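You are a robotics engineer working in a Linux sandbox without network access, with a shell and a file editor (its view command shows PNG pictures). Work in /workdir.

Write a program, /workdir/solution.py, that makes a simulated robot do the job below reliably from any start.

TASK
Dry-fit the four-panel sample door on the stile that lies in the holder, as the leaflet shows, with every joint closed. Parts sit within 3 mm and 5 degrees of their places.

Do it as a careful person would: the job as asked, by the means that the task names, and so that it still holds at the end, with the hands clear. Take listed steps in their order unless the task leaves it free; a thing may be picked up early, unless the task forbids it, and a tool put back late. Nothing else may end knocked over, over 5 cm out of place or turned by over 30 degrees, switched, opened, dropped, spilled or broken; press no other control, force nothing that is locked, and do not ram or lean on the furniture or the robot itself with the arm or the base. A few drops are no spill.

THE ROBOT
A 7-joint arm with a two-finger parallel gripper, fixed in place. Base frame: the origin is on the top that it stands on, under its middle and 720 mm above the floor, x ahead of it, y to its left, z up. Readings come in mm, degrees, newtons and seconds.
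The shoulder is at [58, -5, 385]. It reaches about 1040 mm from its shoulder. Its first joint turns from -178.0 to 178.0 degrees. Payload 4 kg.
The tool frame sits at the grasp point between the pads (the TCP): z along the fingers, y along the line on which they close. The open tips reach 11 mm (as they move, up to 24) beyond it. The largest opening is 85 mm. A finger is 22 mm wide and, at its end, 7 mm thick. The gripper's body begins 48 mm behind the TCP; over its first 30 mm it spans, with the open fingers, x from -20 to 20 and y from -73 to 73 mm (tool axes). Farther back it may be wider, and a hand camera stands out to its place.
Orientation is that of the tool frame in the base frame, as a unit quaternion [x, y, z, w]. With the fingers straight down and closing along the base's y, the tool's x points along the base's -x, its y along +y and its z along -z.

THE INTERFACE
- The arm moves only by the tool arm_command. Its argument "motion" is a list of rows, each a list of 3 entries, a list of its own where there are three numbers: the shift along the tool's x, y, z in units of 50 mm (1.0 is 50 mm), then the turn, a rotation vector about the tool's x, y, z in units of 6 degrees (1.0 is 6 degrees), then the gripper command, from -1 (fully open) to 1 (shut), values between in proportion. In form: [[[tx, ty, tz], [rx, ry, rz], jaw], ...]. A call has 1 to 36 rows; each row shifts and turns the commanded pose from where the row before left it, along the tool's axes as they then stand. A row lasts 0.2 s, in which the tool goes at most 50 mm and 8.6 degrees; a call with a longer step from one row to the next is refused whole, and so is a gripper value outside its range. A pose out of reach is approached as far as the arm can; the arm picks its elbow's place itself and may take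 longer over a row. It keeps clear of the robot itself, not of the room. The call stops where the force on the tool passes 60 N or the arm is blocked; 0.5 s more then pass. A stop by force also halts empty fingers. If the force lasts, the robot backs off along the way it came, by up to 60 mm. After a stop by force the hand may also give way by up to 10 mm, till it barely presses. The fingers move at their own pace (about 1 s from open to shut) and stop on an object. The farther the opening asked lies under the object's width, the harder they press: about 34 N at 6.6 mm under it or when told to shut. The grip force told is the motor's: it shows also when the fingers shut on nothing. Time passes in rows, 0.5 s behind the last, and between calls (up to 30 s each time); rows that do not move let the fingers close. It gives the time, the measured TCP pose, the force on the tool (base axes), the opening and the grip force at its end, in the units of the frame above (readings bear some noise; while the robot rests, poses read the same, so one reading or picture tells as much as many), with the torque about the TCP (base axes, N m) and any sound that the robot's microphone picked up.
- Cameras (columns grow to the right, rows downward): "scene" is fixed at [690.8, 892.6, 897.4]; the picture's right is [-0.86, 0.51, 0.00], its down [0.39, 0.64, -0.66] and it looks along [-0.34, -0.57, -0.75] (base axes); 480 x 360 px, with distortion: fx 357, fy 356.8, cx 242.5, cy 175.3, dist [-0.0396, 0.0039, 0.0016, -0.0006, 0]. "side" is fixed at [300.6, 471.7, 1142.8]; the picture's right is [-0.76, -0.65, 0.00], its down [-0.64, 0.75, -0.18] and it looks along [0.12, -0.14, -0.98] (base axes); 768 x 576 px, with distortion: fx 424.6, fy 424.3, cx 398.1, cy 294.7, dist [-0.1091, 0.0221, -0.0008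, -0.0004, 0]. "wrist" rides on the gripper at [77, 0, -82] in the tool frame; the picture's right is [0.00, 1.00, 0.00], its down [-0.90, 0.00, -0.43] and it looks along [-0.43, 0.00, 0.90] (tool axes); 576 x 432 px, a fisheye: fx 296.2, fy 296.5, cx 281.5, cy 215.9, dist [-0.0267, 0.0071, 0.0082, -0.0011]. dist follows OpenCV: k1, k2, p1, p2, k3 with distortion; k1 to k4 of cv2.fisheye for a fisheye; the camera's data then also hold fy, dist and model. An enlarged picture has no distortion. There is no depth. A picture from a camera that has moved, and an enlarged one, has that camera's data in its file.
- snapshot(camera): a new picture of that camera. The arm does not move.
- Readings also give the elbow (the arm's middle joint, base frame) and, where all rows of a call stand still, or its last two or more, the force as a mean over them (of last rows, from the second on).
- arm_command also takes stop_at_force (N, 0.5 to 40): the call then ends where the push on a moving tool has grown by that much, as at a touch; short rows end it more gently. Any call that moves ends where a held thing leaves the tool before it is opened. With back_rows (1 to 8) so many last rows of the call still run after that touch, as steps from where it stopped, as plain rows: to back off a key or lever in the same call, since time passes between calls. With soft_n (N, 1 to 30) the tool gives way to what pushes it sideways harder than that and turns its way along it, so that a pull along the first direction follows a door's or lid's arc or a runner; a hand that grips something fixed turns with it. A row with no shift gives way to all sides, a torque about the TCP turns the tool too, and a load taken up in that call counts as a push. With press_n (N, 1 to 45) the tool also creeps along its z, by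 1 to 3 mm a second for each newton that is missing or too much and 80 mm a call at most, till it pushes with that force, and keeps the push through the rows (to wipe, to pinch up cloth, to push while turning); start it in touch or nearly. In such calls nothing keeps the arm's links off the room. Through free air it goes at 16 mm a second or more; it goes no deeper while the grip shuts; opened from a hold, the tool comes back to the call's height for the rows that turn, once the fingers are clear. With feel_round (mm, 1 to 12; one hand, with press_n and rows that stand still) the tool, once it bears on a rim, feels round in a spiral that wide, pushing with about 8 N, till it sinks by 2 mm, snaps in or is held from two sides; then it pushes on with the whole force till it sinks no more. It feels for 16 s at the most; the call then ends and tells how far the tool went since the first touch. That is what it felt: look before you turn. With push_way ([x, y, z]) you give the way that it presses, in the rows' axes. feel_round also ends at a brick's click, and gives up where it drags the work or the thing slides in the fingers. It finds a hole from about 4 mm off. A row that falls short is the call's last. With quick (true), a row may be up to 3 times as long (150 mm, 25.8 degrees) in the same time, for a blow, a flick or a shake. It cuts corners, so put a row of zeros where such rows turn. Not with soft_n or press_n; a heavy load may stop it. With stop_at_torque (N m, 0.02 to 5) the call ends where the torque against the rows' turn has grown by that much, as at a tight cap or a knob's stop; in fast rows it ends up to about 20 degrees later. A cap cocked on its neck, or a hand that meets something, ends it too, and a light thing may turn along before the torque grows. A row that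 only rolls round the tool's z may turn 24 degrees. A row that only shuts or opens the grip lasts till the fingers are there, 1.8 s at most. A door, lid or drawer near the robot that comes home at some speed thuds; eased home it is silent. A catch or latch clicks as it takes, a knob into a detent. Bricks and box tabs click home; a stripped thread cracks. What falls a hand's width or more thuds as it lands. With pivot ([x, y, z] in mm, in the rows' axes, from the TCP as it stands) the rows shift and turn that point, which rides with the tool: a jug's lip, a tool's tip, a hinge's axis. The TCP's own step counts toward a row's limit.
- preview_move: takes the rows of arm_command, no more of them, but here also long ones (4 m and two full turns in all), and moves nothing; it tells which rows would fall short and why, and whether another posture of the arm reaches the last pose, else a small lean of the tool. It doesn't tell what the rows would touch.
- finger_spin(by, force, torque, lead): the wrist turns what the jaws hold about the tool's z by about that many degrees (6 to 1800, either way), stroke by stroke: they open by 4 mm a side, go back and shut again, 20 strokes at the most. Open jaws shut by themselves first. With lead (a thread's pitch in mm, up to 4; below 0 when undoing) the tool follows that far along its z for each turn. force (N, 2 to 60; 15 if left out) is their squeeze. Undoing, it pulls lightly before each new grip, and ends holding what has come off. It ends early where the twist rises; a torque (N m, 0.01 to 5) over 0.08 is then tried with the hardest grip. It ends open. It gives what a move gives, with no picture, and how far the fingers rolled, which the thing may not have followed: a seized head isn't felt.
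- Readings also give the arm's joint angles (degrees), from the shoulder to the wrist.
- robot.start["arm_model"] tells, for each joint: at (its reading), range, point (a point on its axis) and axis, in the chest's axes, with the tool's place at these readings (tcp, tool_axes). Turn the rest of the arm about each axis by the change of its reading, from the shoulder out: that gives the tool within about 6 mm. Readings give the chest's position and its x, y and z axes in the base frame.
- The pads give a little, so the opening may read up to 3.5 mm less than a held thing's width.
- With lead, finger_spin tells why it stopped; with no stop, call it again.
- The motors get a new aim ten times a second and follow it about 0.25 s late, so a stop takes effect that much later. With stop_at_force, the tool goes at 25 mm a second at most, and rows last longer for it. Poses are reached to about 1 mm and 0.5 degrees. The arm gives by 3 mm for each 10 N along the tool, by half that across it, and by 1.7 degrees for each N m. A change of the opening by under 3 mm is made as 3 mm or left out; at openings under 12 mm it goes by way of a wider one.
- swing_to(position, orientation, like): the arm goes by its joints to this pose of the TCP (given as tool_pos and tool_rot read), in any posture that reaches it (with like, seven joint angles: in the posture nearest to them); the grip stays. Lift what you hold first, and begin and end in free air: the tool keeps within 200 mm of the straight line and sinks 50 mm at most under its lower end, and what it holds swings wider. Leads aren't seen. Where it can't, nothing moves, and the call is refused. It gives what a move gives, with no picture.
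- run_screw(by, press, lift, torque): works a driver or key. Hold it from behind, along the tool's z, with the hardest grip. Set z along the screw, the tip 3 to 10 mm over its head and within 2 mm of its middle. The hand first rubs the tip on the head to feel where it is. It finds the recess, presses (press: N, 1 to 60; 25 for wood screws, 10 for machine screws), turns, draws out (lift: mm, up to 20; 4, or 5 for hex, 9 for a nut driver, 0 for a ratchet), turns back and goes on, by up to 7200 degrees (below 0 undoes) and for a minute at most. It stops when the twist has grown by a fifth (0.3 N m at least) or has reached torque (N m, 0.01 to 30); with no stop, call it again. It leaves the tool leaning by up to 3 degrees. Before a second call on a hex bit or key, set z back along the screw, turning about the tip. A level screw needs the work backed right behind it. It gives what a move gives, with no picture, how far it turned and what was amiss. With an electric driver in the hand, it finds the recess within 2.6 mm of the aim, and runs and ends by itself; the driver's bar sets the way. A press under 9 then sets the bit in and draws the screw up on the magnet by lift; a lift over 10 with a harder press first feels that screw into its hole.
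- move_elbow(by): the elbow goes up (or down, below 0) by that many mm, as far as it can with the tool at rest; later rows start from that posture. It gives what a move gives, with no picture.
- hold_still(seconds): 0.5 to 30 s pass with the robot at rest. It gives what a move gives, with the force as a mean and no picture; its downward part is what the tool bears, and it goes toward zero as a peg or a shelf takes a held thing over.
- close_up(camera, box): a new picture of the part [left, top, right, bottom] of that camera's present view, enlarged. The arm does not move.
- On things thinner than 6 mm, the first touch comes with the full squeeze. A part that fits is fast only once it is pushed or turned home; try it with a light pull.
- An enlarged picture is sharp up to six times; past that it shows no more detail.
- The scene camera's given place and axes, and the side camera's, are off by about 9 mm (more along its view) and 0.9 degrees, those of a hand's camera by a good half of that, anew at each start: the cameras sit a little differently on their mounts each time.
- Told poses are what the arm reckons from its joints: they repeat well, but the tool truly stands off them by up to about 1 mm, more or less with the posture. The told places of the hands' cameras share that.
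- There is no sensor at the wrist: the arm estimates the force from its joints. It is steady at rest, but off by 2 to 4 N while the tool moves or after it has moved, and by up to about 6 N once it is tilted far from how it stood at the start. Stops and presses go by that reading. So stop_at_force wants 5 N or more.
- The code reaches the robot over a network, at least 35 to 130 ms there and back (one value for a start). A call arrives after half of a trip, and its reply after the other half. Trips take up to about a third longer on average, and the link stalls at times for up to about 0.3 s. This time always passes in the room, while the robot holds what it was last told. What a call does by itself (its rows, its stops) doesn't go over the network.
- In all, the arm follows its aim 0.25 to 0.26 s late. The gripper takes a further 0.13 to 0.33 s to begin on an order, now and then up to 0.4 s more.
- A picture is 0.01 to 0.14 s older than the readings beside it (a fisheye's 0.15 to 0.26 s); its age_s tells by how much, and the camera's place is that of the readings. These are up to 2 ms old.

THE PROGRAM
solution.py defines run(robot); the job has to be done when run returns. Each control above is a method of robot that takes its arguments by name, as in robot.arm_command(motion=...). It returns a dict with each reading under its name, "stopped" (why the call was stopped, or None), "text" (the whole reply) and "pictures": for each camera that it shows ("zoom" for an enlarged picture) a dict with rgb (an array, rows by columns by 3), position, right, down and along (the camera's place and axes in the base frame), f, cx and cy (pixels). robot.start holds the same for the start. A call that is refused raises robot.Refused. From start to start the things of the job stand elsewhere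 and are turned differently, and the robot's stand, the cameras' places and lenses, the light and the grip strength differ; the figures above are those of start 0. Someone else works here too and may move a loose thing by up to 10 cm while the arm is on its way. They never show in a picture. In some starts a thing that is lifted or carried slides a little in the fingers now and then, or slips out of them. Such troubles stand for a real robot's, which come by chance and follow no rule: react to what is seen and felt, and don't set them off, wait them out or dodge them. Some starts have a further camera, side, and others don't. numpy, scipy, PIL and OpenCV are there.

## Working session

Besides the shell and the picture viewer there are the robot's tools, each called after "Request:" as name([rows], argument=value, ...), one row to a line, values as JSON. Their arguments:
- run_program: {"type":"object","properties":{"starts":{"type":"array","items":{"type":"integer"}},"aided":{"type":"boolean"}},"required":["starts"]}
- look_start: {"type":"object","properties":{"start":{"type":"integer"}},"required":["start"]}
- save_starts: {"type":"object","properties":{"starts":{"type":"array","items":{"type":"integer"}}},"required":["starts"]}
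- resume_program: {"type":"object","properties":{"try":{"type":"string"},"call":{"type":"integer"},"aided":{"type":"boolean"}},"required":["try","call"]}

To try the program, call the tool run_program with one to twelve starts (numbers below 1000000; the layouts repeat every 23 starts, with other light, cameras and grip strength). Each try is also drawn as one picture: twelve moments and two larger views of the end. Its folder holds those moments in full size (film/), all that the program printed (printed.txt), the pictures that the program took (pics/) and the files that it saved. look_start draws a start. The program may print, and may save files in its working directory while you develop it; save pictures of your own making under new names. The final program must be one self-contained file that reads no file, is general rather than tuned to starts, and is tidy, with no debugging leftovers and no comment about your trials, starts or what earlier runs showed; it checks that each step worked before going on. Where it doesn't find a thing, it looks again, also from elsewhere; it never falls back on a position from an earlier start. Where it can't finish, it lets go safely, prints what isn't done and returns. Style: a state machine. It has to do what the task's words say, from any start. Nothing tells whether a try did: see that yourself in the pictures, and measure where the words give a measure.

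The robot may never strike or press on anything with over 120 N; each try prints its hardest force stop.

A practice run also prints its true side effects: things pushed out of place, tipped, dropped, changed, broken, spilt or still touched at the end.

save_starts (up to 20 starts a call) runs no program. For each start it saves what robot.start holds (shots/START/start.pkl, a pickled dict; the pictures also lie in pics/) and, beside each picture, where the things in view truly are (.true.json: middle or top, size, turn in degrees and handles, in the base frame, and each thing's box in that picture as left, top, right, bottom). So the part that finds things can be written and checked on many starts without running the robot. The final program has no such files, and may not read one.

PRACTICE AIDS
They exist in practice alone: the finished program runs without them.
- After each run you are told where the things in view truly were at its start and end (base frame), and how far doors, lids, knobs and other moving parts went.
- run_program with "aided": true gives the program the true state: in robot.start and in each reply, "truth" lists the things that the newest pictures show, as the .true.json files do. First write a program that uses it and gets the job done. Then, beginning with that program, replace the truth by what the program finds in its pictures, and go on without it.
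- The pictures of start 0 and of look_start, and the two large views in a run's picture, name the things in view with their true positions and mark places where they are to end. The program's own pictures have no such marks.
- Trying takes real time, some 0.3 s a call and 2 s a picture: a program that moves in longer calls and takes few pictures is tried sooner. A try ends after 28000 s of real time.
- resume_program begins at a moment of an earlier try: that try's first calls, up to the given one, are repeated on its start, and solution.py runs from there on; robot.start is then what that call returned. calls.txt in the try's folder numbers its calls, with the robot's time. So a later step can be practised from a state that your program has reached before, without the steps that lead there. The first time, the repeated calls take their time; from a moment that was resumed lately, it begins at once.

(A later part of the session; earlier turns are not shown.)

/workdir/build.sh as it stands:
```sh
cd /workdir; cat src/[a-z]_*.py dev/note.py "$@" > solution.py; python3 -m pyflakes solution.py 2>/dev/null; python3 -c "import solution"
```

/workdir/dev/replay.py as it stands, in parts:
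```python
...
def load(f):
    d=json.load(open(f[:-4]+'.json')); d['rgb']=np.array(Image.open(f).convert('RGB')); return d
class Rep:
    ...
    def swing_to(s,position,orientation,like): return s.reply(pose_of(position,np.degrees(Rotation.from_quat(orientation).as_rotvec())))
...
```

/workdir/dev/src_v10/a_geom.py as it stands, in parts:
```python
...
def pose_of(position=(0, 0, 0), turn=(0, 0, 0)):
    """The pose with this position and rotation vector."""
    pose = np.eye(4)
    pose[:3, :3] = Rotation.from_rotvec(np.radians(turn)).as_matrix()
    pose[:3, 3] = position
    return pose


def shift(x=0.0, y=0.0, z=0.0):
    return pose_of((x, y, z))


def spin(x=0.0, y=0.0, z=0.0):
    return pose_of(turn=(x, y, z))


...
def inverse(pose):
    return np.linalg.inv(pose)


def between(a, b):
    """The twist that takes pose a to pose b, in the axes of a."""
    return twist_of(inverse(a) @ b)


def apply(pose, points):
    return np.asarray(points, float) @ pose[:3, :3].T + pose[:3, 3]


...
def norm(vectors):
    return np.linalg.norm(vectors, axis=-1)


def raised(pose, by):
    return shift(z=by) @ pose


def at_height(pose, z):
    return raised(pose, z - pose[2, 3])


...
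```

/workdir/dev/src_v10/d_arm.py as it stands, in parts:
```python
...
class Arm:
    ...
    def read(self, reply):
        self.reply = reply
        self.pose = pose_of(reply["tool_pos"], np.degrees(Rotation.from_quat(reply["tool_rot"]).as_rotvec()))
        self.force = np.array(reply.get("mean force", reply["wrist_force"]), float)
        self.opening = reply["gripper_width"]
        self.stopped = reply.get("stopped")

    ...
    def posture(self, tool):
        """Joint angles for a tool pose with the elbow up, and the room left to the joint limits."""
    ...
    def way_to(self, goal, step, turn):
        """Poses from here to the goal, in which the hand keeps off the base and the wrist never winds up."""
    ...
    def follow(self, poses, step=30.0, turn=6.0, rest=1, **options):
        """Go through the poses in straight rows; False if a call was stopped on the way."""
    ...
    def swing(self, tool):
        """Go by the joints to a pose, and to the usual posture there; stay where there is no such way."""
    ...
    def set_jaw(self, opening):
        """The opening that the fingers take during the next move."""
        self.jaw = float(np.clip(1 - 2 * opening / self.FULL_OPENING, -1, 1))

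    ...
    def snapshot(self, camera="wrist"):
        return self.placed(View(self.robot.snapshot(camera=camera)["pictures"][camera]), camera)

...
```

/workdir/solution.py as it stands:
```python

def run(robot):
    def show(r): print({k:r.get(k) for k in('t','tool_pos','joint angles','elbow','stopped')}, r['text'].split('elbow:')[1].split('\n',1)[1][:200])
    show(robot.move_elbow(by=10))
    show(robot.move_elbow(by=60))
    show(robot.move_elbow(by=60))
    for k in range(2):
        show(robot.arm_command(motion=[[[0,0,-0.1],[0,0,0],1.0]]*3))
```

Request:
resume_program(try="044_start116", call=180, aided=true)

```text
start 116: the program ran to its end; ended at 316 s after 5 calls; force stops 0; side effects: pd panel short0 is still touched; picture: runs/048_start116/film.png
truly, at the start (base frame, mm): door stile middle [369.0, 289.0, 20.0], turned 91.0 degrees; wide door rail middle [181.0, -120.0, 104.0], turned 118.0 degrees; lock rail middle [357.0, -25.0, 104.0], turned 118.0 degrees; narrow door rail middle [269.0, -72.0, 104.0], turned 118.0 degrees; short raised panel middle [363.0, 677.0, 47.0], turned 113.0 degrees; short raised panel middle [253.0, 629.0, 47.0], turned 113.0 degrees; short muntin middle [423.0, 445.0, 15.0], turned 96.0 degrees; long raised panel middle [308.0, 653.0, 47.0], turned 113.0 degrees; long raised panel middle [198.0, 606.0, 47.0], turned 113.0 degrees; long muntin middle [431.0, 228.0, 15.0], turned 89.0 degrees; door stile middle [265.0, 270.0, 32.0], turned 90.0 degrees; leaflet middle [-27.0, 541.0, 133.0], turned 93.0 degrees; panel stand middle [280.0, 641.0, 10.0], turned 113.0 degrees
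truly, at the end (base frame, mm): door stile middle [369.0, 289.0, 20.0], turned 91.0 degrees; wide door rail middle [265.0, 100.0, 122.0], turned 90.0 degrees; lock rail middle [265.0, 255.0, 122.0], turned 91.0 degrees; narrow door rail middle [265.0, 450.0, 122.0], turned 90.0 degrees; short raised panel middle [265.0, 264.0, 274.0], turned -59.0 degrees; short raised panel middle [253.0, 629.0, 47.0], turned 113.0 degrees; short muntin middle [423.0, 445.0, 15.0], turned 96.0 degrees; long raised panel middle [308.0, 653.0, 47.0], turned 113.0 degrees; long raised panel middle [198.0, 606.0, 47.0], turned 113.0 degrees; long muntin middle [431.0, 228.0, 15.0], turned 89.0 degrees; door stile middle [265.0, 270.0, 32.0], turned 90.0 degrees; rail block middle [269.0, -72.0, 17.0], turned 118.0 degrees
{'t': 312.5, 'tool_pos': [277.5, 246.1, 294.1], 'joint angles': [92.3, 22.0, 51.6, 111.0, -10.9, 63.2, -94.0], 'elbow': [60.9, 162.9, 772.9], 'stopped': None} chest position: [-0.1, 0.1, 385.0]
chest axes: [[1.0, 0.0, 0.0], [0.0, 1.0, 0.0], [0.0, 0.0, 1.0]]
{'t': 313.4, 'tool_pos': [277.5, 246.1, 294.1], 'joint angles': [92.3, 22.0, 51.6, 111.0, -10.9, 63.2, -94.0], 'elbow': [60.9, 162.9, 772.9], 'stopped': None} out of reach, approached as far as the arm can: row 1
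chest position: [-0.1, 0.1, 385.0]
chest axes: [[1.0, 0.0, 0.0], [0.0, 1.0, 0.0], [0.0, 0.0, 1.0]]
{'t': 314.2, 'tool_pos': [277.4, 246.1, 294.1], 'joint angles': [92.3, 22.0, 51.6, 111.0, -10.9, 63.2, -94.0], 'elbow': [60.9, 162.9, 772.9], 'stopped': None} out of reach, approached as far as the arm can: row 1
chest position: [-0.1, 0.1, 385.0]
chest axes: [[1.0, 0.0, 0.0], [0.0, 1.0, 0.0], [0.0, 0.0, 1.0]]
{'t': 315.1, 'tool_pos': [277.9, 247.0, 298.3], 'joint angles': [92.5, 21.7, 51.7, 110.5, -10.6, 63.9, -94.3], 'elbow': [60.9, 159.9, 774.1], 'stopped': None} out of reach, approached as far as the arm can: row 2 (row 2: the arm would meet the robot's body; short by 5.0 mm and 0.0 degrees)
joints allow a turn about the tool's z of: [0.0, 0.0]
chest position
{'t': 315.9, 'tool_pos': [277.8, 246.8, 298.1], 'joint angles': [92.5, 21.7, 51.7, 110.5, -10.6, 63.9, -94.3], 'elbow': [60.9, 159.9, 774.1], 'stopped': None} out of reach, approached as far as the arm can: row 1 (row 1: the arm would meet the robot's body; short by 5.0 mm and 0.0 degrees)
joints allow a turn about the tool's z of: [0.0, 0.0]
chest position
```

```bash
cd /workdir && cat > /tmp/x.py <<'EOF'

def run(robot):
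    import pickle
    first=pickle.load(open('/workdir/shots/116/start.pkl','rb'))
    now=robot.start
    class R:
        start=dict(first); Refused=robot.Refused
        def __getattr__(s,k): return getattr(robot,k)
    arm=Arm(R()); arm.read(now); arm.aim=arm.pose; arm.set_jaw(0)
    def show(w): r=arm.reply; print(w,{k:r.get(k) for k in('t','tool_pos','joint angles','elbow','stopped')}, arm.posture(arm.pose)[0], r['text'].split('elbow:')[1].split('\n',1)[1][:120].replace('\n','|'))
    show('at')
    home=arm.pose
    for d in ((1,0,0),(0,1,0),(0,-1,0),(0.7,0.7,0),(0.7,0.7,0.7),(0,0,-1)):
        p=shift(*(50*np.array(d)))@home
        t=between(home,p); r=robot.preview_move(motion=[[(t[:3]/50).tolist(),[0,0,0],1.0]]); print(d,r['text'][:300].replace('\n','|'))
    arm.swing(raised(home,60)); show('swing')
    arm.follow([raised(arm.aim,20)]); show('up')
EOF
sh build.sh /tmp/x.py
```

```text
(no output)
```

Request:
resume_program(try="044_start116", call=180, aided=true)

```text
start 116: the program ran to its end; ended at 313 s after 8 calls; force stops 0; side effects: pd panel short0 is still touched; picture: runs/049_start116/film.png
truly, at the start (base frame, mm): door stile middle [369.0, 289.0, 20.0], turned 91.0 degrees; wide door rail middle [181.0, -120.0, 104.0], turned 118.0 degrees; lock rail middle [357.0, -25.0, 104.0], turned 118.0 degrees; narrow door rail middle [269.0, -72.0, 104.0], turned 118.0 degrees; short raised panel middle [363.0, 677.0, 47.0], turned 113.0 degrees; short raised panel middle [253.0, 629.0, 47.0], turned 113.0 degrees; short muntin middle [423.0, 445.0, 15.0], turned 96.0 degrees; long raised panel middle [308.0, 653.0, 47.0], turned 113.0 degrees; long raised panel middle [198.0, 606.0, 47.0], turned 113.0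 degrees; long muntin middle [431.0, 228.0, 15.0], turned 89.0 degrees; door stile middle [265.0, 270.0, 32.0], turned 90.0 degrees; leaflet middle [-27.0, 541.0, 133.0], turned 93.0 degrees; panel stand middle [280.0, 641.0, 10.0], turned 113.0 degrees
truly, at the end (base frame, mm): door stile middle [369.0, 289.0, 20.0], turned 91.0 degrees; wide door rail middle [265.0, 100.0, 122.0], turned 90.0 degrees; lock rail middle [265.0, 255.0, 122.0], turned 91.0 degrees; narrow door rail middle [265.0, 450.0, 122.0], turned 90.0 degrees; short raised panel middle [264.0, 263.0, 274.0], turned -59.0 degrees; short raised panel middle [253.0, 629.0, 47.0], turned 113.0 degrees; short muntin middle [423.0, 445.0, 15.0], turned 96.0 degrees; long raised panel middle [308.0, 653.0, 47.0], turned 113.0 degrees; long raised panel middle [198.0, 606.0, 47.0], turned 113.0 degrees; long muntin middle [431.0, 228.0, 15.0], turned 89.0 degrees; door stile middle [265.0, 270.0, 32.0], turned 90.0 degrees; rail block middle [269.0, -72.0, 17.0], turned 118.0 degrees
at {'t': 311.7, 'tool_pos': [277.0, 246.1, 294.2], 'joint angles': [92.4, 21.9, 51.7, 111.1, -10.9, 63.1, -94.2], 'elbow': [61.0, 162.0, 773.2], 'stopped': None} [  53.77   17.09    0.    109.79    6.23   62.3  -115.13] joints allow a turn about the tool's z of: [0.0, -10.0]|chest position: [-0.1, 0.1, 385.0]|chest axes: [[1.0, 0.0, 0.0],
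(1, 0, 0) every row is in reach
(0, 1, 0) every row is in reach
(0, -1, 0) would fall short: row 1 (row 1: the arm would meet the robot's body; short by 47.0 mm and 0.0 degrees; another posture of the arm reaches the last pose)
(0.7, 0.7, 0) every row is in reach
(0.7, 0.7, 0.7) every row is in reach
(0, 0, -1) every row is in reach
swing {'t': 311.7, 'tool_pos': [277.0, 246.1, 294.2], 'joint angles': [92.4, 21.9, 51.7, 111.1, -10.9, 63.1, -94.2], 'elbow': [61.0, 162.0, 773.2], 'stopped': None} [  53.77   17.09    0.    109.79    6.23   62.3  -115.13] joints allow a turn about the tool's z of: [0.0, -10.0]|chest position: [-0.1, 0.1, 385.0]|chest axes: [[1.0, 0.0, 0.0],
up {'t': 312.7, 'tool_pos': [277.5, 246.2, 298.1], 'joint angles': [92.6, 21.6, 51.8, 110.6, -10.5, 63.8, -94.3], 'elbow': [60.9, 159.9, 773.9], 'stopped': None} [  53.82   16.79    0.    109.36    6.32   63.02 -115.06] out of reach, approached as far as the arm can: row 1 (row 1: the arm would meet the robot's body; short by 16.0 mm and
```

```bash
cd /workdir && cat > /tmp/x.py <<'EOF'

def run(robot):
    import pickle
    first=pickle.load(open('/workdir/shots/116/start.pkl','rb'))
    now=robot.start
    class R:
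        start=dict(first); Refused=robot.Refused
        def __getattr__(s,k): return getattr(robot,k)
    arm=Arm(R()); arm.read(now); arm.aim=arm.pose; arm.set_jaw(0)
    def show(w): r=arm.reply; print(w,[r.get(k) for k in('t','tool_pos','joint angles','elbow','stopped')], arm.posture(arm.pose)[0].round(), r['text'].split('elbow:')[1].split('\n',1)[1].split('chest')[0][:120].replace('\n','|'))
    show('at')
    goal=at_height(pose_of([264,180,79],[0,0,-90])@pose_of([18,0,26],[178,0,23]),294)
    arm.follow([at_height(arm.aim,294)]); show('up')
    way=arm.way_to(goal,24,5.5); print(len(way))
    for k in range(0,len(way),6):
        arm.follow(way[k:k+6],turn=8); show('leg')
        if k==18:
            for by in (15,40):
                arm.read(robot.move_elbow(by=by)); show('  elbow')
EOF
sh build.sh /tmp/x.py
```

```text
(no output)
```

Request:
resume_program(try="044_start116", call=179, aided=true)

```text
start 116: the program ran to its end; ended at 321 s after 10 calls; force stops 0; side effects: pd panel short0 is still touched; picture: runs/050_start116/film.png
truly, at the start (base frame, mm): door stile middle [369.0, 289.0, 20.0], turned 91.0 degrees; wide door rail middle [181.0, -120.0, 104.0], turned 118.0 degrees; lock rail middle [357.0, -25.0, 104.0], turned 118.0 degrees; narrow door rail middle [269.0, -72.0, 104.0], turned 118.0 degrees; short raised panel middle [363.0, 677.0, 47.0], turned 113.0 degrees; short raised panel middle [253.0, 629.0, 47.0], turned 113.0 degrees; short muntin middle [423.0, 445.0, 15.0], turned 96.0 degrees; long raised panel middle [308.0, 653.0, 47.0], turned 113.0 degrees; long raised panel middle [198.0, 606.0, 47.0], turned 113.0 degrees; long muntin middle [431.0, 228.0, 15.0], turned 89.0 degrees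; door stile middle [265.0, 270.0, 32.0], turned 90.0 degrees; leaflet middle [-27.0, 541.0, 133.0], turned 93.0 degrees; panel stand middle [280.0, 641.0, 10.0], turned 113.0 degrees
truly, at the end (base frame, mm): door stile middle [369.0, 289.0, 20.0], turned 91.0 degrees; wide door rail middle [265.0, 100.0, 122.0], turned 90.0 degrees; lock rail middle [265.0, 255.0, 122.0], turned 91.0 degrees; narrow door rail middle [265.0, 450.0, 122.0], turned 90.0 degrees; short raised panel middle [262.0, 182.0, 268.0], turned -90.0 degrees; short raised panel middle [253.0, 629.0, 47.0], turned 113.0 degrees; short muntin middle [423.0, 445.0, 15.0], turned 96.0 degrees; long raised panel middle [308.0, 653.0, 47.0], turned 113.0 degrees; long raised panel middle [198.0, 606.0, 47.0], turned 113.0 degrees; long muntin middle [431.0, 228.0, 15.0], turned 89.0 degrees; door stile middle [265.0, 270.0, 32.0], turned 90.0 degrees; rail block middle [269.0, -72.0, 17.0], turned 118.0 degrees
at [303.9, [355.4, 693.5, 108.5], [61.4, 73.2, -2.1, 35.4, -11.4, 62.4, 55.7], [258.0, 351.0, 507.2], None] [ 62.  73.   0.  35. -13.  63.  56.] joints allow a turn about the tool's z of: [240.0, -130.0]|
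up [306.1, [354.0, 693.3, 294.0], [61.8, 67.9, -2.0, 13.1, -10.1, 89.4, 49.9], [248.8, 340.9, 542.9], None] [ 62.  68.   0.  13. -12.  89.  50.] joints allow a turn about the tool's z of: [220.0, -120.0]|
38
leg [308.0, [339.9, 609.6, 293.8], [62.8, 51.2, 4.6, 48.0, -13.1, 75.7, 23.7], [215.0, 289.1, 648.1], None] [61. 51.  0. 48. -9. 75. 22.] joints allow a turn about the tool's z of: [210.0, -170.0]|
leg [310.0, [324.9, 526.1, 293.2], [65.9, 41.6, 12.0, 67.2, -15.1, 70.7, -3.5], [180.1, 253.0, 699.1], None] [60. 41.  0. 67. -7. 70. -9.] joints allow a turn about the tool's z of: [190.0, -220.0]|
leg [311.9, [310.3, 442.3, 293.9], [72.0, 34.3, 22.5, 82.2, -16.4, 68.4, -29.6], [140.1, 224.9, 731.0], None] [ 59.  33.   0.  82.  -3.  67. -40.] joints allow a turn about the tool's z of: [180.0, -260.0]|
leg [313.8, [295.8, 358.5, 294.2], [78.4, 28.1, 32.1, 95.3, -14.8, 66.2, -57.4], [107.0, 195.0, 754.9], None] [ 57.  26.   0.  94.   0.  64. -72.] joints allow a turn about the tool's z of: [160.0, -310.0]|
  elbow [314.8, [295.9, 358.6, 294.1], [76.7, 27.7, 29.5, 95.2, -13.5, 65.9, -58.6], [112.0, 191.9, 756.1], None] [ 57.  26.   0.  94.   0.  64. -72.] 
  elbow [316.1, [295.9, 358.7, 294.3], [66.6, 26.3, 14.3, 94.8, -6.3, 64.7, -65.7], [140.0, 170.1, 761.9], None] [ 57.  26.   0.  94.   0.  64. -72.] out of reach, approached as far as the arm can: row 1|
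leg [318.1, [281.2, 274.8, 293.5], [72.2, 19.8, 23.4, 106.9, -3.5, 62.5, -94.9], [110.1, 136.9, 780.0], None] [  55.   19.    0.  106.    4.   62. -104.] joints allow a turn about the tool's z of: [150.0, -350.0]|
leg [320.0, [266.5, 190.6, 293.9], [77.4, 13.7, 31.9, 117.5, 1.9, 61.0, -126.2], [89.1, 99.0, 793.1], None] [  51.   13.    0.  117.    9.   62. -136.] joints allow a turn about the tool's z of: [0.0, -320.0]|
leg [321.1, [261.5, 162.7, 294.1], [79.0, 11.2, 34.4, 121.1, 4.5, 60.2, -137.2], [82.9, 82.0, 797.0], None] [  50.   10.    0.  120.   11.   61. -146.] joints allow a turn about the tool's z of: [10.0, -330.0]|
```

```bash
cd /workdir && head -14 runs/044_start125/calls.txt; python3 - <<'EOF'
import pickle
s=pickle.load(open('shots/125/start.pkl','rb')); print(s['text'])
EOF
cat > /tmp/x.py <<'EOF'

_r=Arm.read
def read(self,r):
    _r(self,r); print(r['t'],r['tool_pos'],r['joint angles'],r['elbow'],r.get('stopped'),r['wrist_force'],self.posture(self.pose)[0].round() if hasattr(self,'limits') else '')
Arm.read=read
Job.calibrate=lambda self: State.END
EOF
sh build.sh /tmp/x.py; grep -l "was blocked" runs/*/printed.txt runs/*/log.txt
```

```text
1 0.1 s snapshot
2 3.4 s arm_command
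3 6.1 s swing_to
4 8.2 s hold_still
5 9.1 s arm_command
6 10.1 s arm_command
7 11.0 s arm_command
8 18.8 s swing_to
9 20.2 s arm_command
10 20.3 s snapshot
11 21.2 s arm_command
12 23.9 s swing_to
13 25.3 s arm_command
14 25.4 s snapshot
t: 0.0
tool_pos: [4.5, 460.2, 373.2]
tool_rot: [0.001, 1.0, 0.001, -0.001]
wrist_force: [0.0, 0.0, 0.0]
torque: [0.0, 0.0, 0.0]
gripper_width: 85.2
grasp_force: 0.0
joint angles: [93.1, 22.8, -5.3, 84.0, 2.1, 73.2, 81.4]
elbow: [56.9, 162.9, 773.0]
chest position: [0.1, 0.1, 384.8]
chest axes: [[1.0, 0.0, 0.0], [0.0, 1.0, 0.0], [0.0, 0.0, 1.0]]
runs/009_start11/printed.txt
runs/009_start4/printed.txt
runs/018_start11/printed.txt
runs/021_start3/printed.txt
runs/024_start11/printed.txt
runs/025_start4/printed.txt
runs/038_start11/printed.txt
runs/044_start125/printed.txt
runs/038_start11/log.txt
```

Request:
run_program(starts=[125], aided=true)

```text
start 125: the program ran to its end; ended at 56 s after 30 calls; force stops 0; side effects: none; picture: runs/051_start125/film.png
truly, at the start (base frame, mm): door stile middle [366.0, 314.0, 20.0], turned 88.0 degrees; wide door rail middle [205.0, -72.0, 104.0], turned 75.0 degrees; lock rail middle [398.0, -123.0, 104.0], turned 75.0 degrees; narrow door rail middle [302.0, -98.0, 104.0], turned 75.0 degrees; short raised panel middle [361.0, 657.0, 47.0], turned 86.0 degrees; short raised panel middle [242.0, 666.0, 47.0], turned 86.0 degrees; short muntin middle [431.0, 382.0, 15.0], turned 91.0 degrees; long raised panel middle [302.0, 661.0, 47.0], turned 86.0 degrees; long raised panel middle [182.0, 670.0, 47.0], turned 86.0 degrees; long muntin middle [428.0, 137.0, 15.0], turned 98.0 degrees; door stile middle [265.0, 270.0, 32.0], turned 90.0 degrees; leaflet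 middle [-61.0, 552.0, 133.0], turned 89.0 degrees
truly, at the end (base frame, mm): door stile middle [366.0, 314.0, 20.0], turned 88.0 degrees; wide door rail middle [205.0, -72.0, 104.0], turned 75.0 degrees; lock rail middle [398.0, -123.0, 104.0], turned 75.0 degrees; narrow door rail middle [302.0, -98.0, 104.0], turned 75.0 degrees; short raised panel middle [361.0, 657.0, 47.0], turned 86.0 degrees; short raised panel middle [242.0, 666.0, 47.0], turned 86.0 degrees; short muntin middle [431.0, 382.0, 15.0], turned 91.0 degrees; long raised panel middle [302.0, 661.0, 47.0], turned 86.0 degrees; long raised panel middle [182.0, 670.0, 47.0], turned 86.0 degrees; long muntin middle [428.0, 137.0, 15.0], turned 98.0 degrees; door stile middle [265.0, 270.0, 32.0], turned 90.0 degrees
 0. 106.   0.  60.  -0.]
20.5 [205.5, -352.0, 404.5] [-60.5, 2.3, 7.5, 105.8, -0.4, 60.0, 0.6] [63.9, -17.9, 805.0] None [2.4, -0.8, 0.2] [-68.   2.   0. 106.   0.  60.  -0.]
23.1 [369.4, -132.3, 416.6] [-25.0, 2.8, -1.8, 101.8, 0.2, 73.2, -0.1] [75.8, -13.0, 805.0] None [0.8, -1.6, 0.3] [-23.   3.   0. 102.   0.  73.  -0.]
24.5 [368.5, -133.1, 415.6] [-25.4, 3.1, -1.6, 101.7, -0.2, 73.5, 0.4] [78.1, -14.0, 804.9] None [1.2, -1.3, -0.1] [-23.   3.   0. 102.  -0.  73.   0.]
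25.6 [368.6, -133.0, 415.7] [-25.3, 3.1, -1.7, 101.7, -0.2, 73.5, 0.3] [78.1, -14.0, 804.9] None [1.1, -1.2, 0.0] [-23.   3.   0. 102.  -0.  73.   0.]
28.3 [368.5, 133.0, 416.0] [20.9, 3.1, -2.2, 101.6, 0.0, 73.5, 0.2] [83.0, 3.0, 804.9] None [0.8, -0.9, -0.1] [ 23.   3.   0. 102.  -0.  74.   0.]
29.7 [368.4, 132.7, 416.1] [20.9, 2.6, -2.4, 102.1, 0.3, 72.9, -0.3] [78.9, 2.0, 805.0] None [0.4, -0.3, -0.5] [ 23.   2.   0. 102.   0.  73.  -0.]
30.7 [368.5, 132.7, 416.1] [20.9, 2.6, -2.4, 102.1, 0.3, 72.8, -0.2] [80.0, 2.0, 805.1] None [0.3, -0.2, -0.5] [ 23.   2.   0. 102.   0.  73.  -0.]
33.5 [204.7, 352.6, 404.5] [68.5, 2.4, 1.1, 105.7, -0.1, 59.9, 0.1] [72.0, 15.1, 804.9] None [1.3, -0.5, 0.0] [ 68.   2.   0. 106.   0.  60.  -0.]
34.9 [205.2, 352.4, 404.6] [68.3, 2.4, 1.0, 105.7, -0.1, 59.9, 0.2] [72.0, 15.1, 804.9] None [1.3, -0.5, 0.1] [ 68.   2.   0. 106.   0.  60.  -0.]
38.4 [205.2, 352.4, 404.6] [68.3, 2.4, 1.0, 105.7, -0.1, 59.9, 0.2] [72.0, 15.1, 804.9] None [1.5, -0.4, 0.1] [ 68.   2.   0. 106.   0.  60.  -0.]
45.4 [278.3, 143.2, 392.1] [65.8, 1.2, 3.2, 115.2, 25.3, 78.0, -124.3] [69.1, 6.0, 805.8] None [1.7, -0.6, -0.2] [  63.    1.    0.  115.   25.   78. -125.]
46.8 [277.1, 142.6, 392.7] [66.2, 1.0, 2.7, 115.5, 25.8, 78.0, -125.3] [67.9, 4.9, 806.0] None [1.9, -0.4, -0.4] [  64.    1.    0.  116.   26.   78. -126.]
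47.8 [277.1, 142.6, 392.6] [66.2, 1.0, 2.8, 115.5, 25.8, 78.0, -125.3] [67.9, 4.9, 806.0] None [1.8, -0.6, -0.4] [  64.    1.    0.  116.   26.   78. -126.]
54.9 [262.5, 385.3, 404.9] [62.7, 9.7, 0.6, 97.3, 0.0, 61.1, 0.1] [97.0, 61.2, 800.0] None [0.4, -1.7, -0.7] [62. 10.  0. 97.  0. 61. -0.]
56.2 [261.6, 384.9, 404.8] [62.8, 9.6, 0.6, 97.5, 0.0, 61.1, -0.1] [96.8, 60.0, 800.1] None [0.5, -1.8, -1.1] [62. 10.  0. 97.  0. 61. -0.]
Not done, still to fit: narrow rail (step 2), lock rail (step 2), wide rail (step 2), short panel (step 3), long panel (step 3), short muntin (step 4), long muntin (step 4), short panel (step 5), long panel (step 5), top stile (step 6).
```

```bash
cd /workdir && head -12 runs/051_start125/printed.txt | cut -c1-330; grep -B4 -A6 "was blocked" runs/038_start11/log.txt | cut -c1-260; python3 - <<'EOF'
import pickle,glob
seen=set()
for f in sorted(glob.glob('shots/*/start.pkl'),key=lambda f:int(f.split('/')[1])):
    s=pickle.load(open(f,'rb')); n=int(f.split('/')[1])
    if s['joint angles'][0]>60: print(n,n%23,s['tool_pos'],s['joint angles'],s['elbow'])
EOF
ls shots | wc -l
```

```text
0.0 [4.5, 460.2, 373.2] [93.1, 22.8, -5.3, 84.0, 2.1, 73.2, 81.4] [56.9, 162.9, 773.0] None [0.0, 0.0, 0.0] [97. 23.  0. 84. -0. 73. 83.]
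2.6 [4.5, 460.2, 373.2] [93.1, 22.8, -5.3, 84.0, 2.1, 73.2, 81.4] [56.9, 162.9, 773.0] None [0.0, 0.1, 0.0] [97. 23.  0. 84. -0. 73. 83.]
5.3 [36.5, 444.3, 374.5] [91.6, 21.0, -3.9, 86.5, 3.6, 73.4, 65.8] [61.1, 150.0, 777.9] the arm was blocked (arm near the robot's body); the commanded pose is now the measured one [1.2, -2.2, -0.2] [94. 21.  0. 87.  2. 73. 67.]
FIND_DOOR: the arm stopped short: the arm was blocked (arm near the robot's body); the commanded pose is now the measured one
7.3 [36.3, 444.3, 374.4] [91.6, 21.0, -3.9, 86.5, 3.6, 73.4, 65.9] [61.1, 150.0, 777.9] None [1.4, -2.1, -0.6] [94. 21.  0. 87.  2. 73. 67.]
8.3 [36.8, 443.9, 380.5] [91.4, 20.7, -4.2, 85.9, 3.6, 74.4, 65.8] [62.1, 148.0, 778.9] stopped in row 2: the arm was blocked (arm near the robot's body); the commanded pose is now the measured one [1.1, -0.6, -0.4] [94. 20.  0. 86.  2. 74. 67.]
9.3 [36.7, 444.0, 380.1] [91.4, 20.7, -4.2, 85.9, 3.6, 74.4, 65.8] [62.1, 148.0, 778.9] None [1.1, -0.3, -0.3] [94. 21.  0. 86.  2. 74. 67.]
10.2 [36.7, 444.0, 380.2] [91.4, 20.7, -4.2, 85.9, 3.6, 74.4, 65.8] [62.1, 148.0, 778.9] None [1.2, -0.6, -0.2] [94. 21.  0. 86.  2. 74. 67.]
18.0 [205.4, -352.0, 404.6] [-60.6, 2.3, 7.5, 105.8, -0.4, 60.0, 0.7] [63.9, -17.9, 805.0] None [2.3, -0.8, -0.2] [-68.   2.   0. 106.   0.  60.  -0.]
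19.4 [205.4, -352.0, 404.5] [-60.5, 2.3, 7.5, 105.8, -0.4, 60.0, 0.6] [63.9, -17.9, 805.0] None [2.5, -0.8, -0.1] [-68.   2.   0. 106.   0.  60.  -0.]
20.5 [205.5, -352.0, 404.5] [-60.5, 2.3, 7.5, 105.8, -0.4, 60.0, 0.6] [63.9, -17.9, 805.0] None [2.4, -0.8, 0.2] [-68.   2.   0. 106.   0.  60.  -0.]
23.1 [369.4, -132.3, 416.6] [-25.0, 2.8, -1.8, 101.8, 0.2, 73.2, -0.1] [75.8, -13.0, 805.0] None [0.8, -1.6, 0.3] [-23.   3.   0. 102.   0.  73.  -0.]
== FIND_DOOR  0.0 [81.0, 21.9, -6.2, 88.1, 2.5, 70.1, 92.5]
swing [  58.2    -0.05    0.    116.48   25.08   78.61 -126.03] [81.1, 21.5, -5.0, 88.7, 2.6, 70.5, 87.5] the arm was blocked (arm near the robot's body); the commanded pose is now the measured one [-345.83  -13.53 -146.56  -29.8   -15.3   123.52]
TROUBLE Trouble("the arm stopped short: the arm was blocked (arm near the robot's body); the commanded pose is now the measured one")
== RECOVER  5.3 [81.1, 21.5, -5.0, 88.7, 2.6, 70.5, 87.5]
== FIND_DOOR  9.4 [80.9, 21.4, -5.2, 88.5, 2.6, 70.8, 87.4]
swing [-67.53   2.21   0.   105.92   0.01  59.87  -0.06] [-56.7, 2.0, 11.7, 106.1, -0.7, 60.0, 1.0] None [-0.12  0.25  0.18  0.15 -0.22 -0.03]
swing [-23.19   2.65   0.   102.     0.    73.34  -0.04] [-31.7, 2.9, -8.9, 101.8, 0.6, 73.2, -0.5] None [ 0.43 -0.7   0.07 -0.03  0.11 -0.03]
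swing [ 23.27   2.65   0.   102.     0.    73.34  -0.04] [19.9, 2.9, -3.3, 101.8, 0.2, 73.5, -0.2] None [-0.16 -0.55  0.15 -0.01 -0.25  0.16]
swing [ 67.65   2.21   0.   105.92   0.01  59.87  -0.06] [55.5, 2.8, -12.4, 105.3, 0.6, 60.1, -0.6] None [ 0.25 -0.12  0.57  0.18 -0.12  0.16]
1 1 [-27.7, 525.8, 275.7] [101.1, 36.5, 3.1, 79.6, -2.1, 64.0, 82.3] [17.1, 247.1, 722.9]
4 4 [-4.7, 460.5, 326.3] [93.7, 25.3, -6.2, 89.2, 2.9, 65.5, 79.6] [54.0, 179.0, 764.9]
8 8 [-11.2, 493.4, 270.8] [92.3, 33.2, -9.2, 87.4, 5.8, 59.9, 76.9] [56.1, 230.0, 738.0]
11 11 [96.0, 449.8, 359.3] [81.0, 21.9, -6.2, 88.1, 2.5, 70.1, 92.5] [90.0, 154.0, 775.0]
14 14 [244.4, 468.8, 318.0] [63.6, 30.8, -7.7, 81.8, 4.3, 67.6, 108.2] [160.0, 189.9, 746.8]
18 18 [101.6, 448.5, 321.9] [80.1, 23.9, -6.4, 92.4, 2.9, 63.9, 92.8] [95.0, 165.8, 770.0]
19 19 [14.5, 459.7, 274.0] [88.9, 28.8, -9.9, 94.7, 5.7, 57.0, 79.4] [70.0, 201.1, 754.0]
20 20 [199.7, 386.2, 266.7] [61.6, 23.7, -11.4, 105.2, 5.8, 51.6, 104.3] [144.8, 144.9, 770.9]
21 21 [223.1, 483.7, 279.7] [65.4, 34.0, -9.6, 84.1, 6.0, 62.3, 103.8] [163.2, 210.8, 733.8]
116 1 [72.4, 454.1, 357.6] [84.3, 22.4, -5.7, 87.7, 2.3, 70.1, 89.8] [81.0, 158.0, 774.0]
125 10 [4.5, 460.2, 373.2] [93.1, 22.8, -5.3, 84.0, 2.1, 73.2, 81.4] [56.9, 162.9, 773.0]
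28
```

```bash
cd /workdir && python3 - <<'EOF'
from PIL import Image
import glob,os
fs=[f for n in (116,125,0,11) for f in glob.glob('shots/%d/pics/000_side.png'%n)]
print(fs)
im=Image.new('RGB',(768*2,576*2))
for k,f in enumerate(fs[:4]): im.paste(Image.open(f).convert('RGB').resize((768,576)),(768*(k%2),576*(k//2)))
im.save('/tmp/a.png')
EOF
```

```text
['shots/116/pics/000_side.png', 'shots/125/pics/000_side.png', 'shots/0/pics/000_side.png', 'shots/11/pics/000_side.png']
```

View /tmp/a.png

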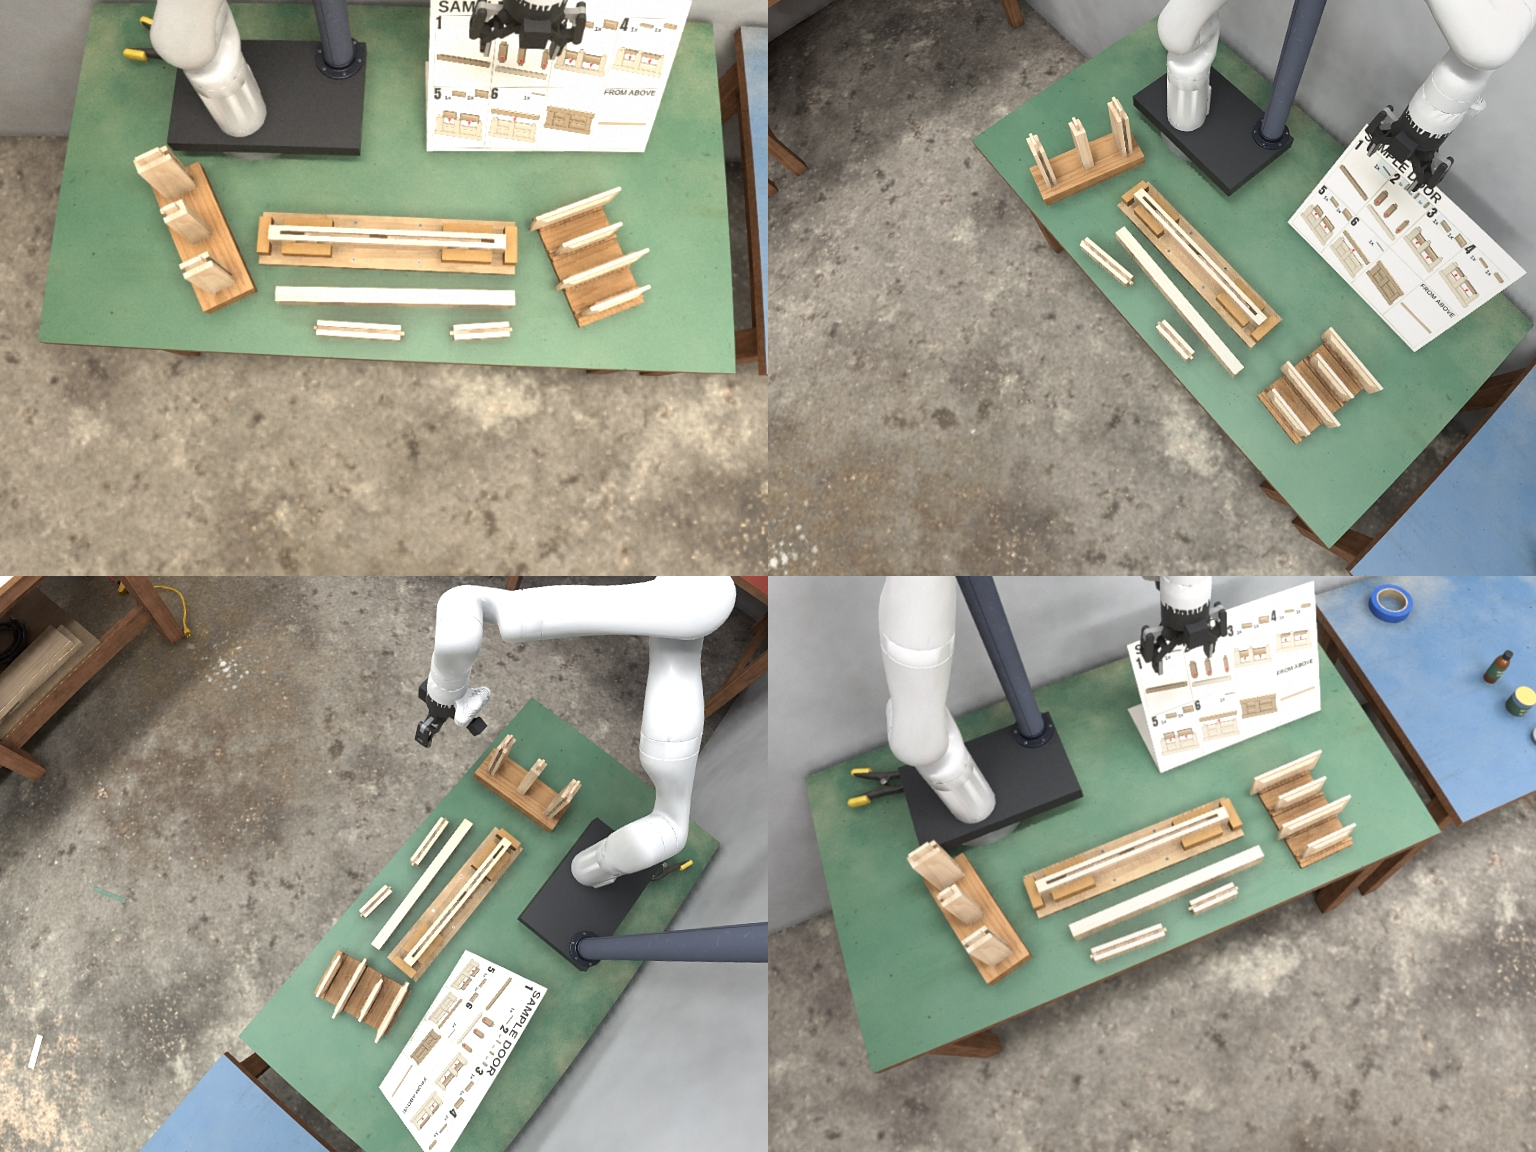

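```bash
cd /workdir && cat > /tmp/x.py <<'EOF'

def run(robot):
    arm=Arm(robot)
    for eye in ((520,-60,560),(450,450,620),(420,165,1000)):
        eye=np.array(eye,float); z=np.array([0,165,850.])-eye; z/=norm(z)
        best=None
        for roll in (0,90,180,270):
            x=np.cross(z,(0,0,1)); x/=norm(x); cam=np.eye(4); cam[:3,:3]=np.c_[x,np.cross(z,x),z]; cam[:3,3]=eye
            tool=cam@spin(z=roll)@inverse(arm.camera)
            try:
                r=robot.swing_to(position=tool[:3,3].tolist(),orientation=Rotation.from_matrix(tool[:3,:3]).as_quat().tolist())
                print(r['joint angles'],r['stopped']); robot.snapshot(camera='wrist'); break
            except robot.Refused as e: print('refused',str(e)[:100])
EOF
sh build.sh /tmp/x.py
```

```text
(no output)
```

Request:
run_program(starts=[0], aided=true)

```text
start 0: the program ran to its end; ended at 1 s after 12 calls; force stops 0; side effects: none; picture: runs/052_start0/film.png
truly, at the start (base frame, mm): door stile middle [368.0, 292.0, 20.0], turned 93.0 degrees; wide door rail middle [223.0, -103.0, 104.0], turned 92.0 degrees; lock rail middle [423.0, -96.0, 104.0], turned 92.0 degrees; narrow door rail middle [323.0, -99.0, 104.0], turned 92.0 degrees; short raised panel middle [395.0, 632.0, 47.0], turned 101.0 degrees; short raised panel middle [277.0, 609.0, 47.0], turned 101.0 degrees; short muntin middle [433.0, 411.0, 15.0], turned 85.0 degrees; long raised panel middle [336.0, 621.0, 47.0], turned 101.0 degrees; long raised panel middle [218.0, 597.0, 47.0], turned 101.0 degrees; long muntin middle [428.0, 190.0, 15.0], turned 95.0 degrees; door stile middle [265.0, 270.0, 32.0], turned 90.0 degrees; rail block middle [323.0, -99.0, 17.0], turned 92.0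 degrees
truly, at the end (base frame, mm): door stile middle [368.0, 292.0, 20.0], turned 93.0 degrees; wide door rail middle [223.0, -103.0, 104.0], turned 92.0 degrees; lock rail middle [423.0, -96.0, 104.0], turned 92.0 degrees; narrow door rail middle [323.0, -99.0, 104.0], turned 92.0 degrees; short raised panel middle [395.0, 632.0, 47.0], turned 101.0 degrees; short raised panel middle [277.0, 609.0, 47.0], turned 101.0 degrees; short muntin middle [433.0, 411.0, 15.0], turned 85.0 degrees; long raised panel middle [336.0, 621.0, 47.0], turned 101.0 degrees; long raised panel middle [218.0, 597.0, 47.0], turned 101.0 degrees; long muntin middle [428.0, 190.0, 15.0], turned 95.0 degrees; door stile middle [265.0, 270.0, 32.0], turned 90.0 degrees; rail block middle [323.0, -99.0, 17.0], turned 92.0 degrees
refused it found no way there; nothing moved
refused it found no way there; nothing moved
refused it found no way there; nothing moved
refused it found no way there; nothing moved
refused it found no way there; nothing moved
refused it found no way there; nothing moved
refused it found no way there; nothing moved
refused it found no way there; nothing moved
refused it found no way there; nothing moved
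refused it found no way there; nothing moved
refused it found no way there; nothing moved
refused it found no way there; nothing moved
```

```bash
cd /workdir && cat > /tmp/x.py <<'EOF'

def run(robot):
    arm=Arm(robot); m=robot.start['arm_model']
    def fk(q):
        T=np.eye(4); T[:3,:3]=np.array(m['tool_axes']).T; T[:3,3]=m['tcp']
        for i in range(6,-1,-1):
            p=np.array(m['point'][i]); a=np.array(m['axis'][i])
            T=shift(*p)@spin(*(a*(q[i]-m['at'][i])))@shift(*-p)@T
        return shift(*robot.start['chest position'])@T
    print(between(fk(robot.start['joint angles']),arm.pose))
    rng=np.random.default_rng(0); c=[]
    for _ in range(30000):
        q=rng.uniform([-40,20,-60,20,-170,-110,-170],[50,70,60,130,170,110,170]); T=fk(q); cam=T@arm.camera
        d=apply(inverse(cam),(20,165,850.))
        if T[2,3]>450 and d[2]>280 and norm(d[:2])<0.6*d[2]: c.append((np.abs(q-robot.start['joint angles']).sum(),q,T))
    c.sort(key=lambda x:x[0]); print(len(c)); n=0
    for _,q,tool in c[:60]:
        try:
            r=robot.swing_to(position=tool[:3,3].tolist(),orientation=Rotation.from_matrix(tool[:3,:3]).as_quat().tolist(),like=q.tolist())
            print(r['joint angles'],r['stopped']); robot.snapshot(camera='wrist'); n+=1
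            if n==4: break
        except robot.Refused as e: pass
EOF
sh build.sh /tmp/x.py
```

```text
(no output)
```

Request:
run_program(starts=[0], aided=true)

```text
start 0: the program ran to its end; ended at 8 s after 7 calls; force stops 0; side effects: none; picture: runs/053_start0/film.png
truly, at the start (base frame, mm): door stile middle [368.0, 292.0, 20.0], turned 93.0 degrees; wide door rail middle [223.0, -103.0, 104.0], turned 92.0 degrees; lock rail middle [423.0, -96.0, 104.0], turned 92.0 degrees; narrow door rail middle [323.0, -99.0, 104.0], turned 92.0 degrees; short raised panel middle [395.0, 632.0, 47.0], turned 101.0 degrees; short raised panel middle [277.0, 609.0, 47.0], turned 101.0 degrees; short muntin middle [433.0, 411.0, 15.0], turned 85.0 degrees; long raised panel middle [336.0, 621.0, 47.0], turned 101.0 degrees; long raised panel middle [218.0, 597.0, 47.0], turned 101.0 degrees; long muntin middle [428.0, 190.0, 15.0], turned 95.0 degrees; door stile middle [265.0, 270.0, 32.0], turned 90.0 degrees; rail block middle [323.0, -99.0, 17.0], turned 92.0 degrees
truly, at the end (base frame, mm): door stile middle [368.0, 292.0, 20.0], turned 93.0 degrees; wide door rail middle [223.0, -103.0, 104.0], turned 92.0 degrees; lock rail middle [423.0, -96.0, 104.0], turned 92.0 degrees; narrow door rail middle [323.0, -99.0, 104.0], turned 92.0 degrees; short raised panel middle [395.0, 632.0, 47.0], turned 101.0 degrees; short raised panel middle [277.0, 609.0, 47.0], turned 101.0 degrees; short muntin middle [433.0, 411.0, 15.0], turned 85.0 degrees; long raised panel middle [336.0, 621.0, 47.0], turned 101.0 degrees; long raised panel middle [218.0, 597.0, 47.0], turned 101.0 degrees; long muntin middle [428.0, 190.0, 15.0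], turned 95.0 degrees; door stile middle [265.0, 270.0, 32.0], turned 90.0 degrees; rail block middle [323.0, -99.0, 17.0], turned 92.0 degrees
[-0.48 -0.02  0.5   0.04 -0.02 -0.01]
7
```

```bash
cd /workdir && cat dev/mont.py; python3 - <<'EOF'
import glob,json,numpy as np
fs=sorted(glob.glob('runs/044_start120/pics/*.png'))
k=[i for i,f in enumerate(fs) if '258_zoom' in f][0]
for f in fs[k:k+45]:
    d=json.load(open(f[:-4]+'.json')); print(f.split('/')[-1],np.round(d['position']),np.round(d['along'],2),round(d['f']))
EOF
```

```text
import sys
from PIL import Image, ImageDraw
cols=int(sys.argv[1]); fs=sys.argv[2:]
ims=[Image.open(f) for f in fs]
w=max(m.width for m in ims);h=max(m.height for m in ims)
W=Image.new('RGB',(w*cols,h*((len(ims)+cols-1)//cols)))
for i,m in enumerate(ims):
    W.paste(m,((i%cols)*w,(i//cols)*h)); ImageDraw.Draw(W).text(((i%cols)*w+3,(i//cols)*h+3),fs[i].split('/')[-1],fill=(255,255,0))
W.save('/tmp/a.png')
258_zoom.png [614. 123. 330.] [ 0.09  0.01 -1.  ] 707
261_zoom.png [654. 132. 240.] [ 0.08  0.02 -1.  ] 694
264_zoom.png [654. 133. 180.] [ 0.08  0.02 -1.  ] 566
269_zoom.png [327. -49. 407.] [-0.05 -0.06 -1.  ] 568
270_zoom.png [327. -49. 407.] [-0.05 -0.06 -1.  ] 1606
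271_zoom.png [1304.  402.  979.] [-0.71 -0.33 -0.63] 2108
272_zoom.png [327. -49. 407.] [-0.05 -0.06 -1.  ] 575
273_zoom.png [1304.  402.  979.] [-0.71 -0.33 -0.63] 2106
281_zoom.png [325. -48. 356.] [-0.05 -0.06 -1.  ] 568
282_zoom.png [1304.  402.  979.] [-0.71 -0.33 -0.63] 2108
296_zoom.png [366.  -5. 379.] [ 0.07 -0.06 -1.  ] 652
297_zoom.png [1304.  402.  979.] [-0.71 -0.33 -0.63] 2108
301_zoom.png [ 533. -171.  269.] [-0.58  0.58 -0.57] 676
302_zoom.png [1304.  402.  979.] [-0.71 -0.33 -0.63] 2108
304_zoom.png [598. -48. 270.] [-0.81  0.15 -0.57] 743
305_zoom.png [1304.  402.  979.] [-0.71 -0.33 -0.63] 2108
310_wrist.png [  71. -409.  500.] [-0.01  0.4  -0.92] 296
314_wrist.png [ 182. -242.  501.] [-0.03 -0.03 -1.  ] 296
316_wrist.png [ 322. -137.  500.] [ 0.03  0.09 -1.  ] 296
321_wrist.png [502.  29. 501.] [-0.23 -0.02 -0.97] 296
323_wrist.png [647. 189. 500.] [-0.22 -0.07 -0.97] 296
327_zoom.png [ 292. -222.  395.] [ 0.16  0.45 -0.88] 712
332_zoom.png [ 459. -145.  394.] [-0.45  0.16 -0.88] 708
336_zoom.png [380.  23. 394.] [-0.16 -0.45 -0.88] 704
340_zoom.png [871. 147. 405.] [-0.13 -0.02 -0.99] 677
342_zoom.png [796. 134. 397.] [-0.01  0.   -1.  ] 658
345_zoom.png [742.  62. 477.] [-0.13 -0.01 -0.99] 671
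347_zoom.png [665.  55. 468.] [-0.01  0.01 -1.  ] 648
351_wrist.png [-141. -303.  500.] [-0.04  0.02 -1.  ] 296
355_wrist.png [302.  25. 500.] [ 0.01 -0.04 -1.  ] 296
360_wrist.png [475. 240. 501.] [-0.2  -0.11 -0.97] 296
364_zoom.png [227. -98. 429.] [ 0.07  0.12 -0.99] 794
368_zoom.png [ 338. -166.  407.] [-0.41  0.25 -0.88] 789
373_zoom.png [ 224. -101.  430.] [-0.07 -0.11 -0.99] 795
377_zoom.png [785. 288. 380.] [-0.01 -0.01 -1.  ] 704
379_zoom.png [567. 551. 446.] [-0.09 -0.1  -0.99] 932
381_zoom.png [516. 495. 437.] [-0.01 -0.01 -1.  ] 901
386_wrist.png [ 205. -413.  500.] [-0.08  0.22 -0.97] 296
388_wrist.png [ 373. -251.  500.] [-0.43  0.35 -0.83] 296
392_wrist.png [ 502. -114.  500.] [-0.23  0.06 -0.97] 296
394_wrist.png [623.  20. 500.] [-0.23 -0.01 -0.97] 296
396_wrist.png [768. 178. 500.] [-0.22 -0.05 -0.97] 296
401_zoom.png [ 449. -143.  436.] [ 0.01  0.48 -0.88] 662
405_zoom.png [582. -18. 436.] [-0.47  0.02 -0.88] 662
409_zoom.png [456. 116. 436.] [-0.01 -0.47 -0.88] 664
```

```bash
cd /workdir/runs/044_start120/pics && python3 /workdir/dev/mont.py 3 272_zoom.png 281_zoom.png 282_zoom.png 296_zoom.png 297_zoom.png 301_zoom.png 302_zoom.png 304_zoom.png 327_zoom.png
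```

```text
(no output)
```

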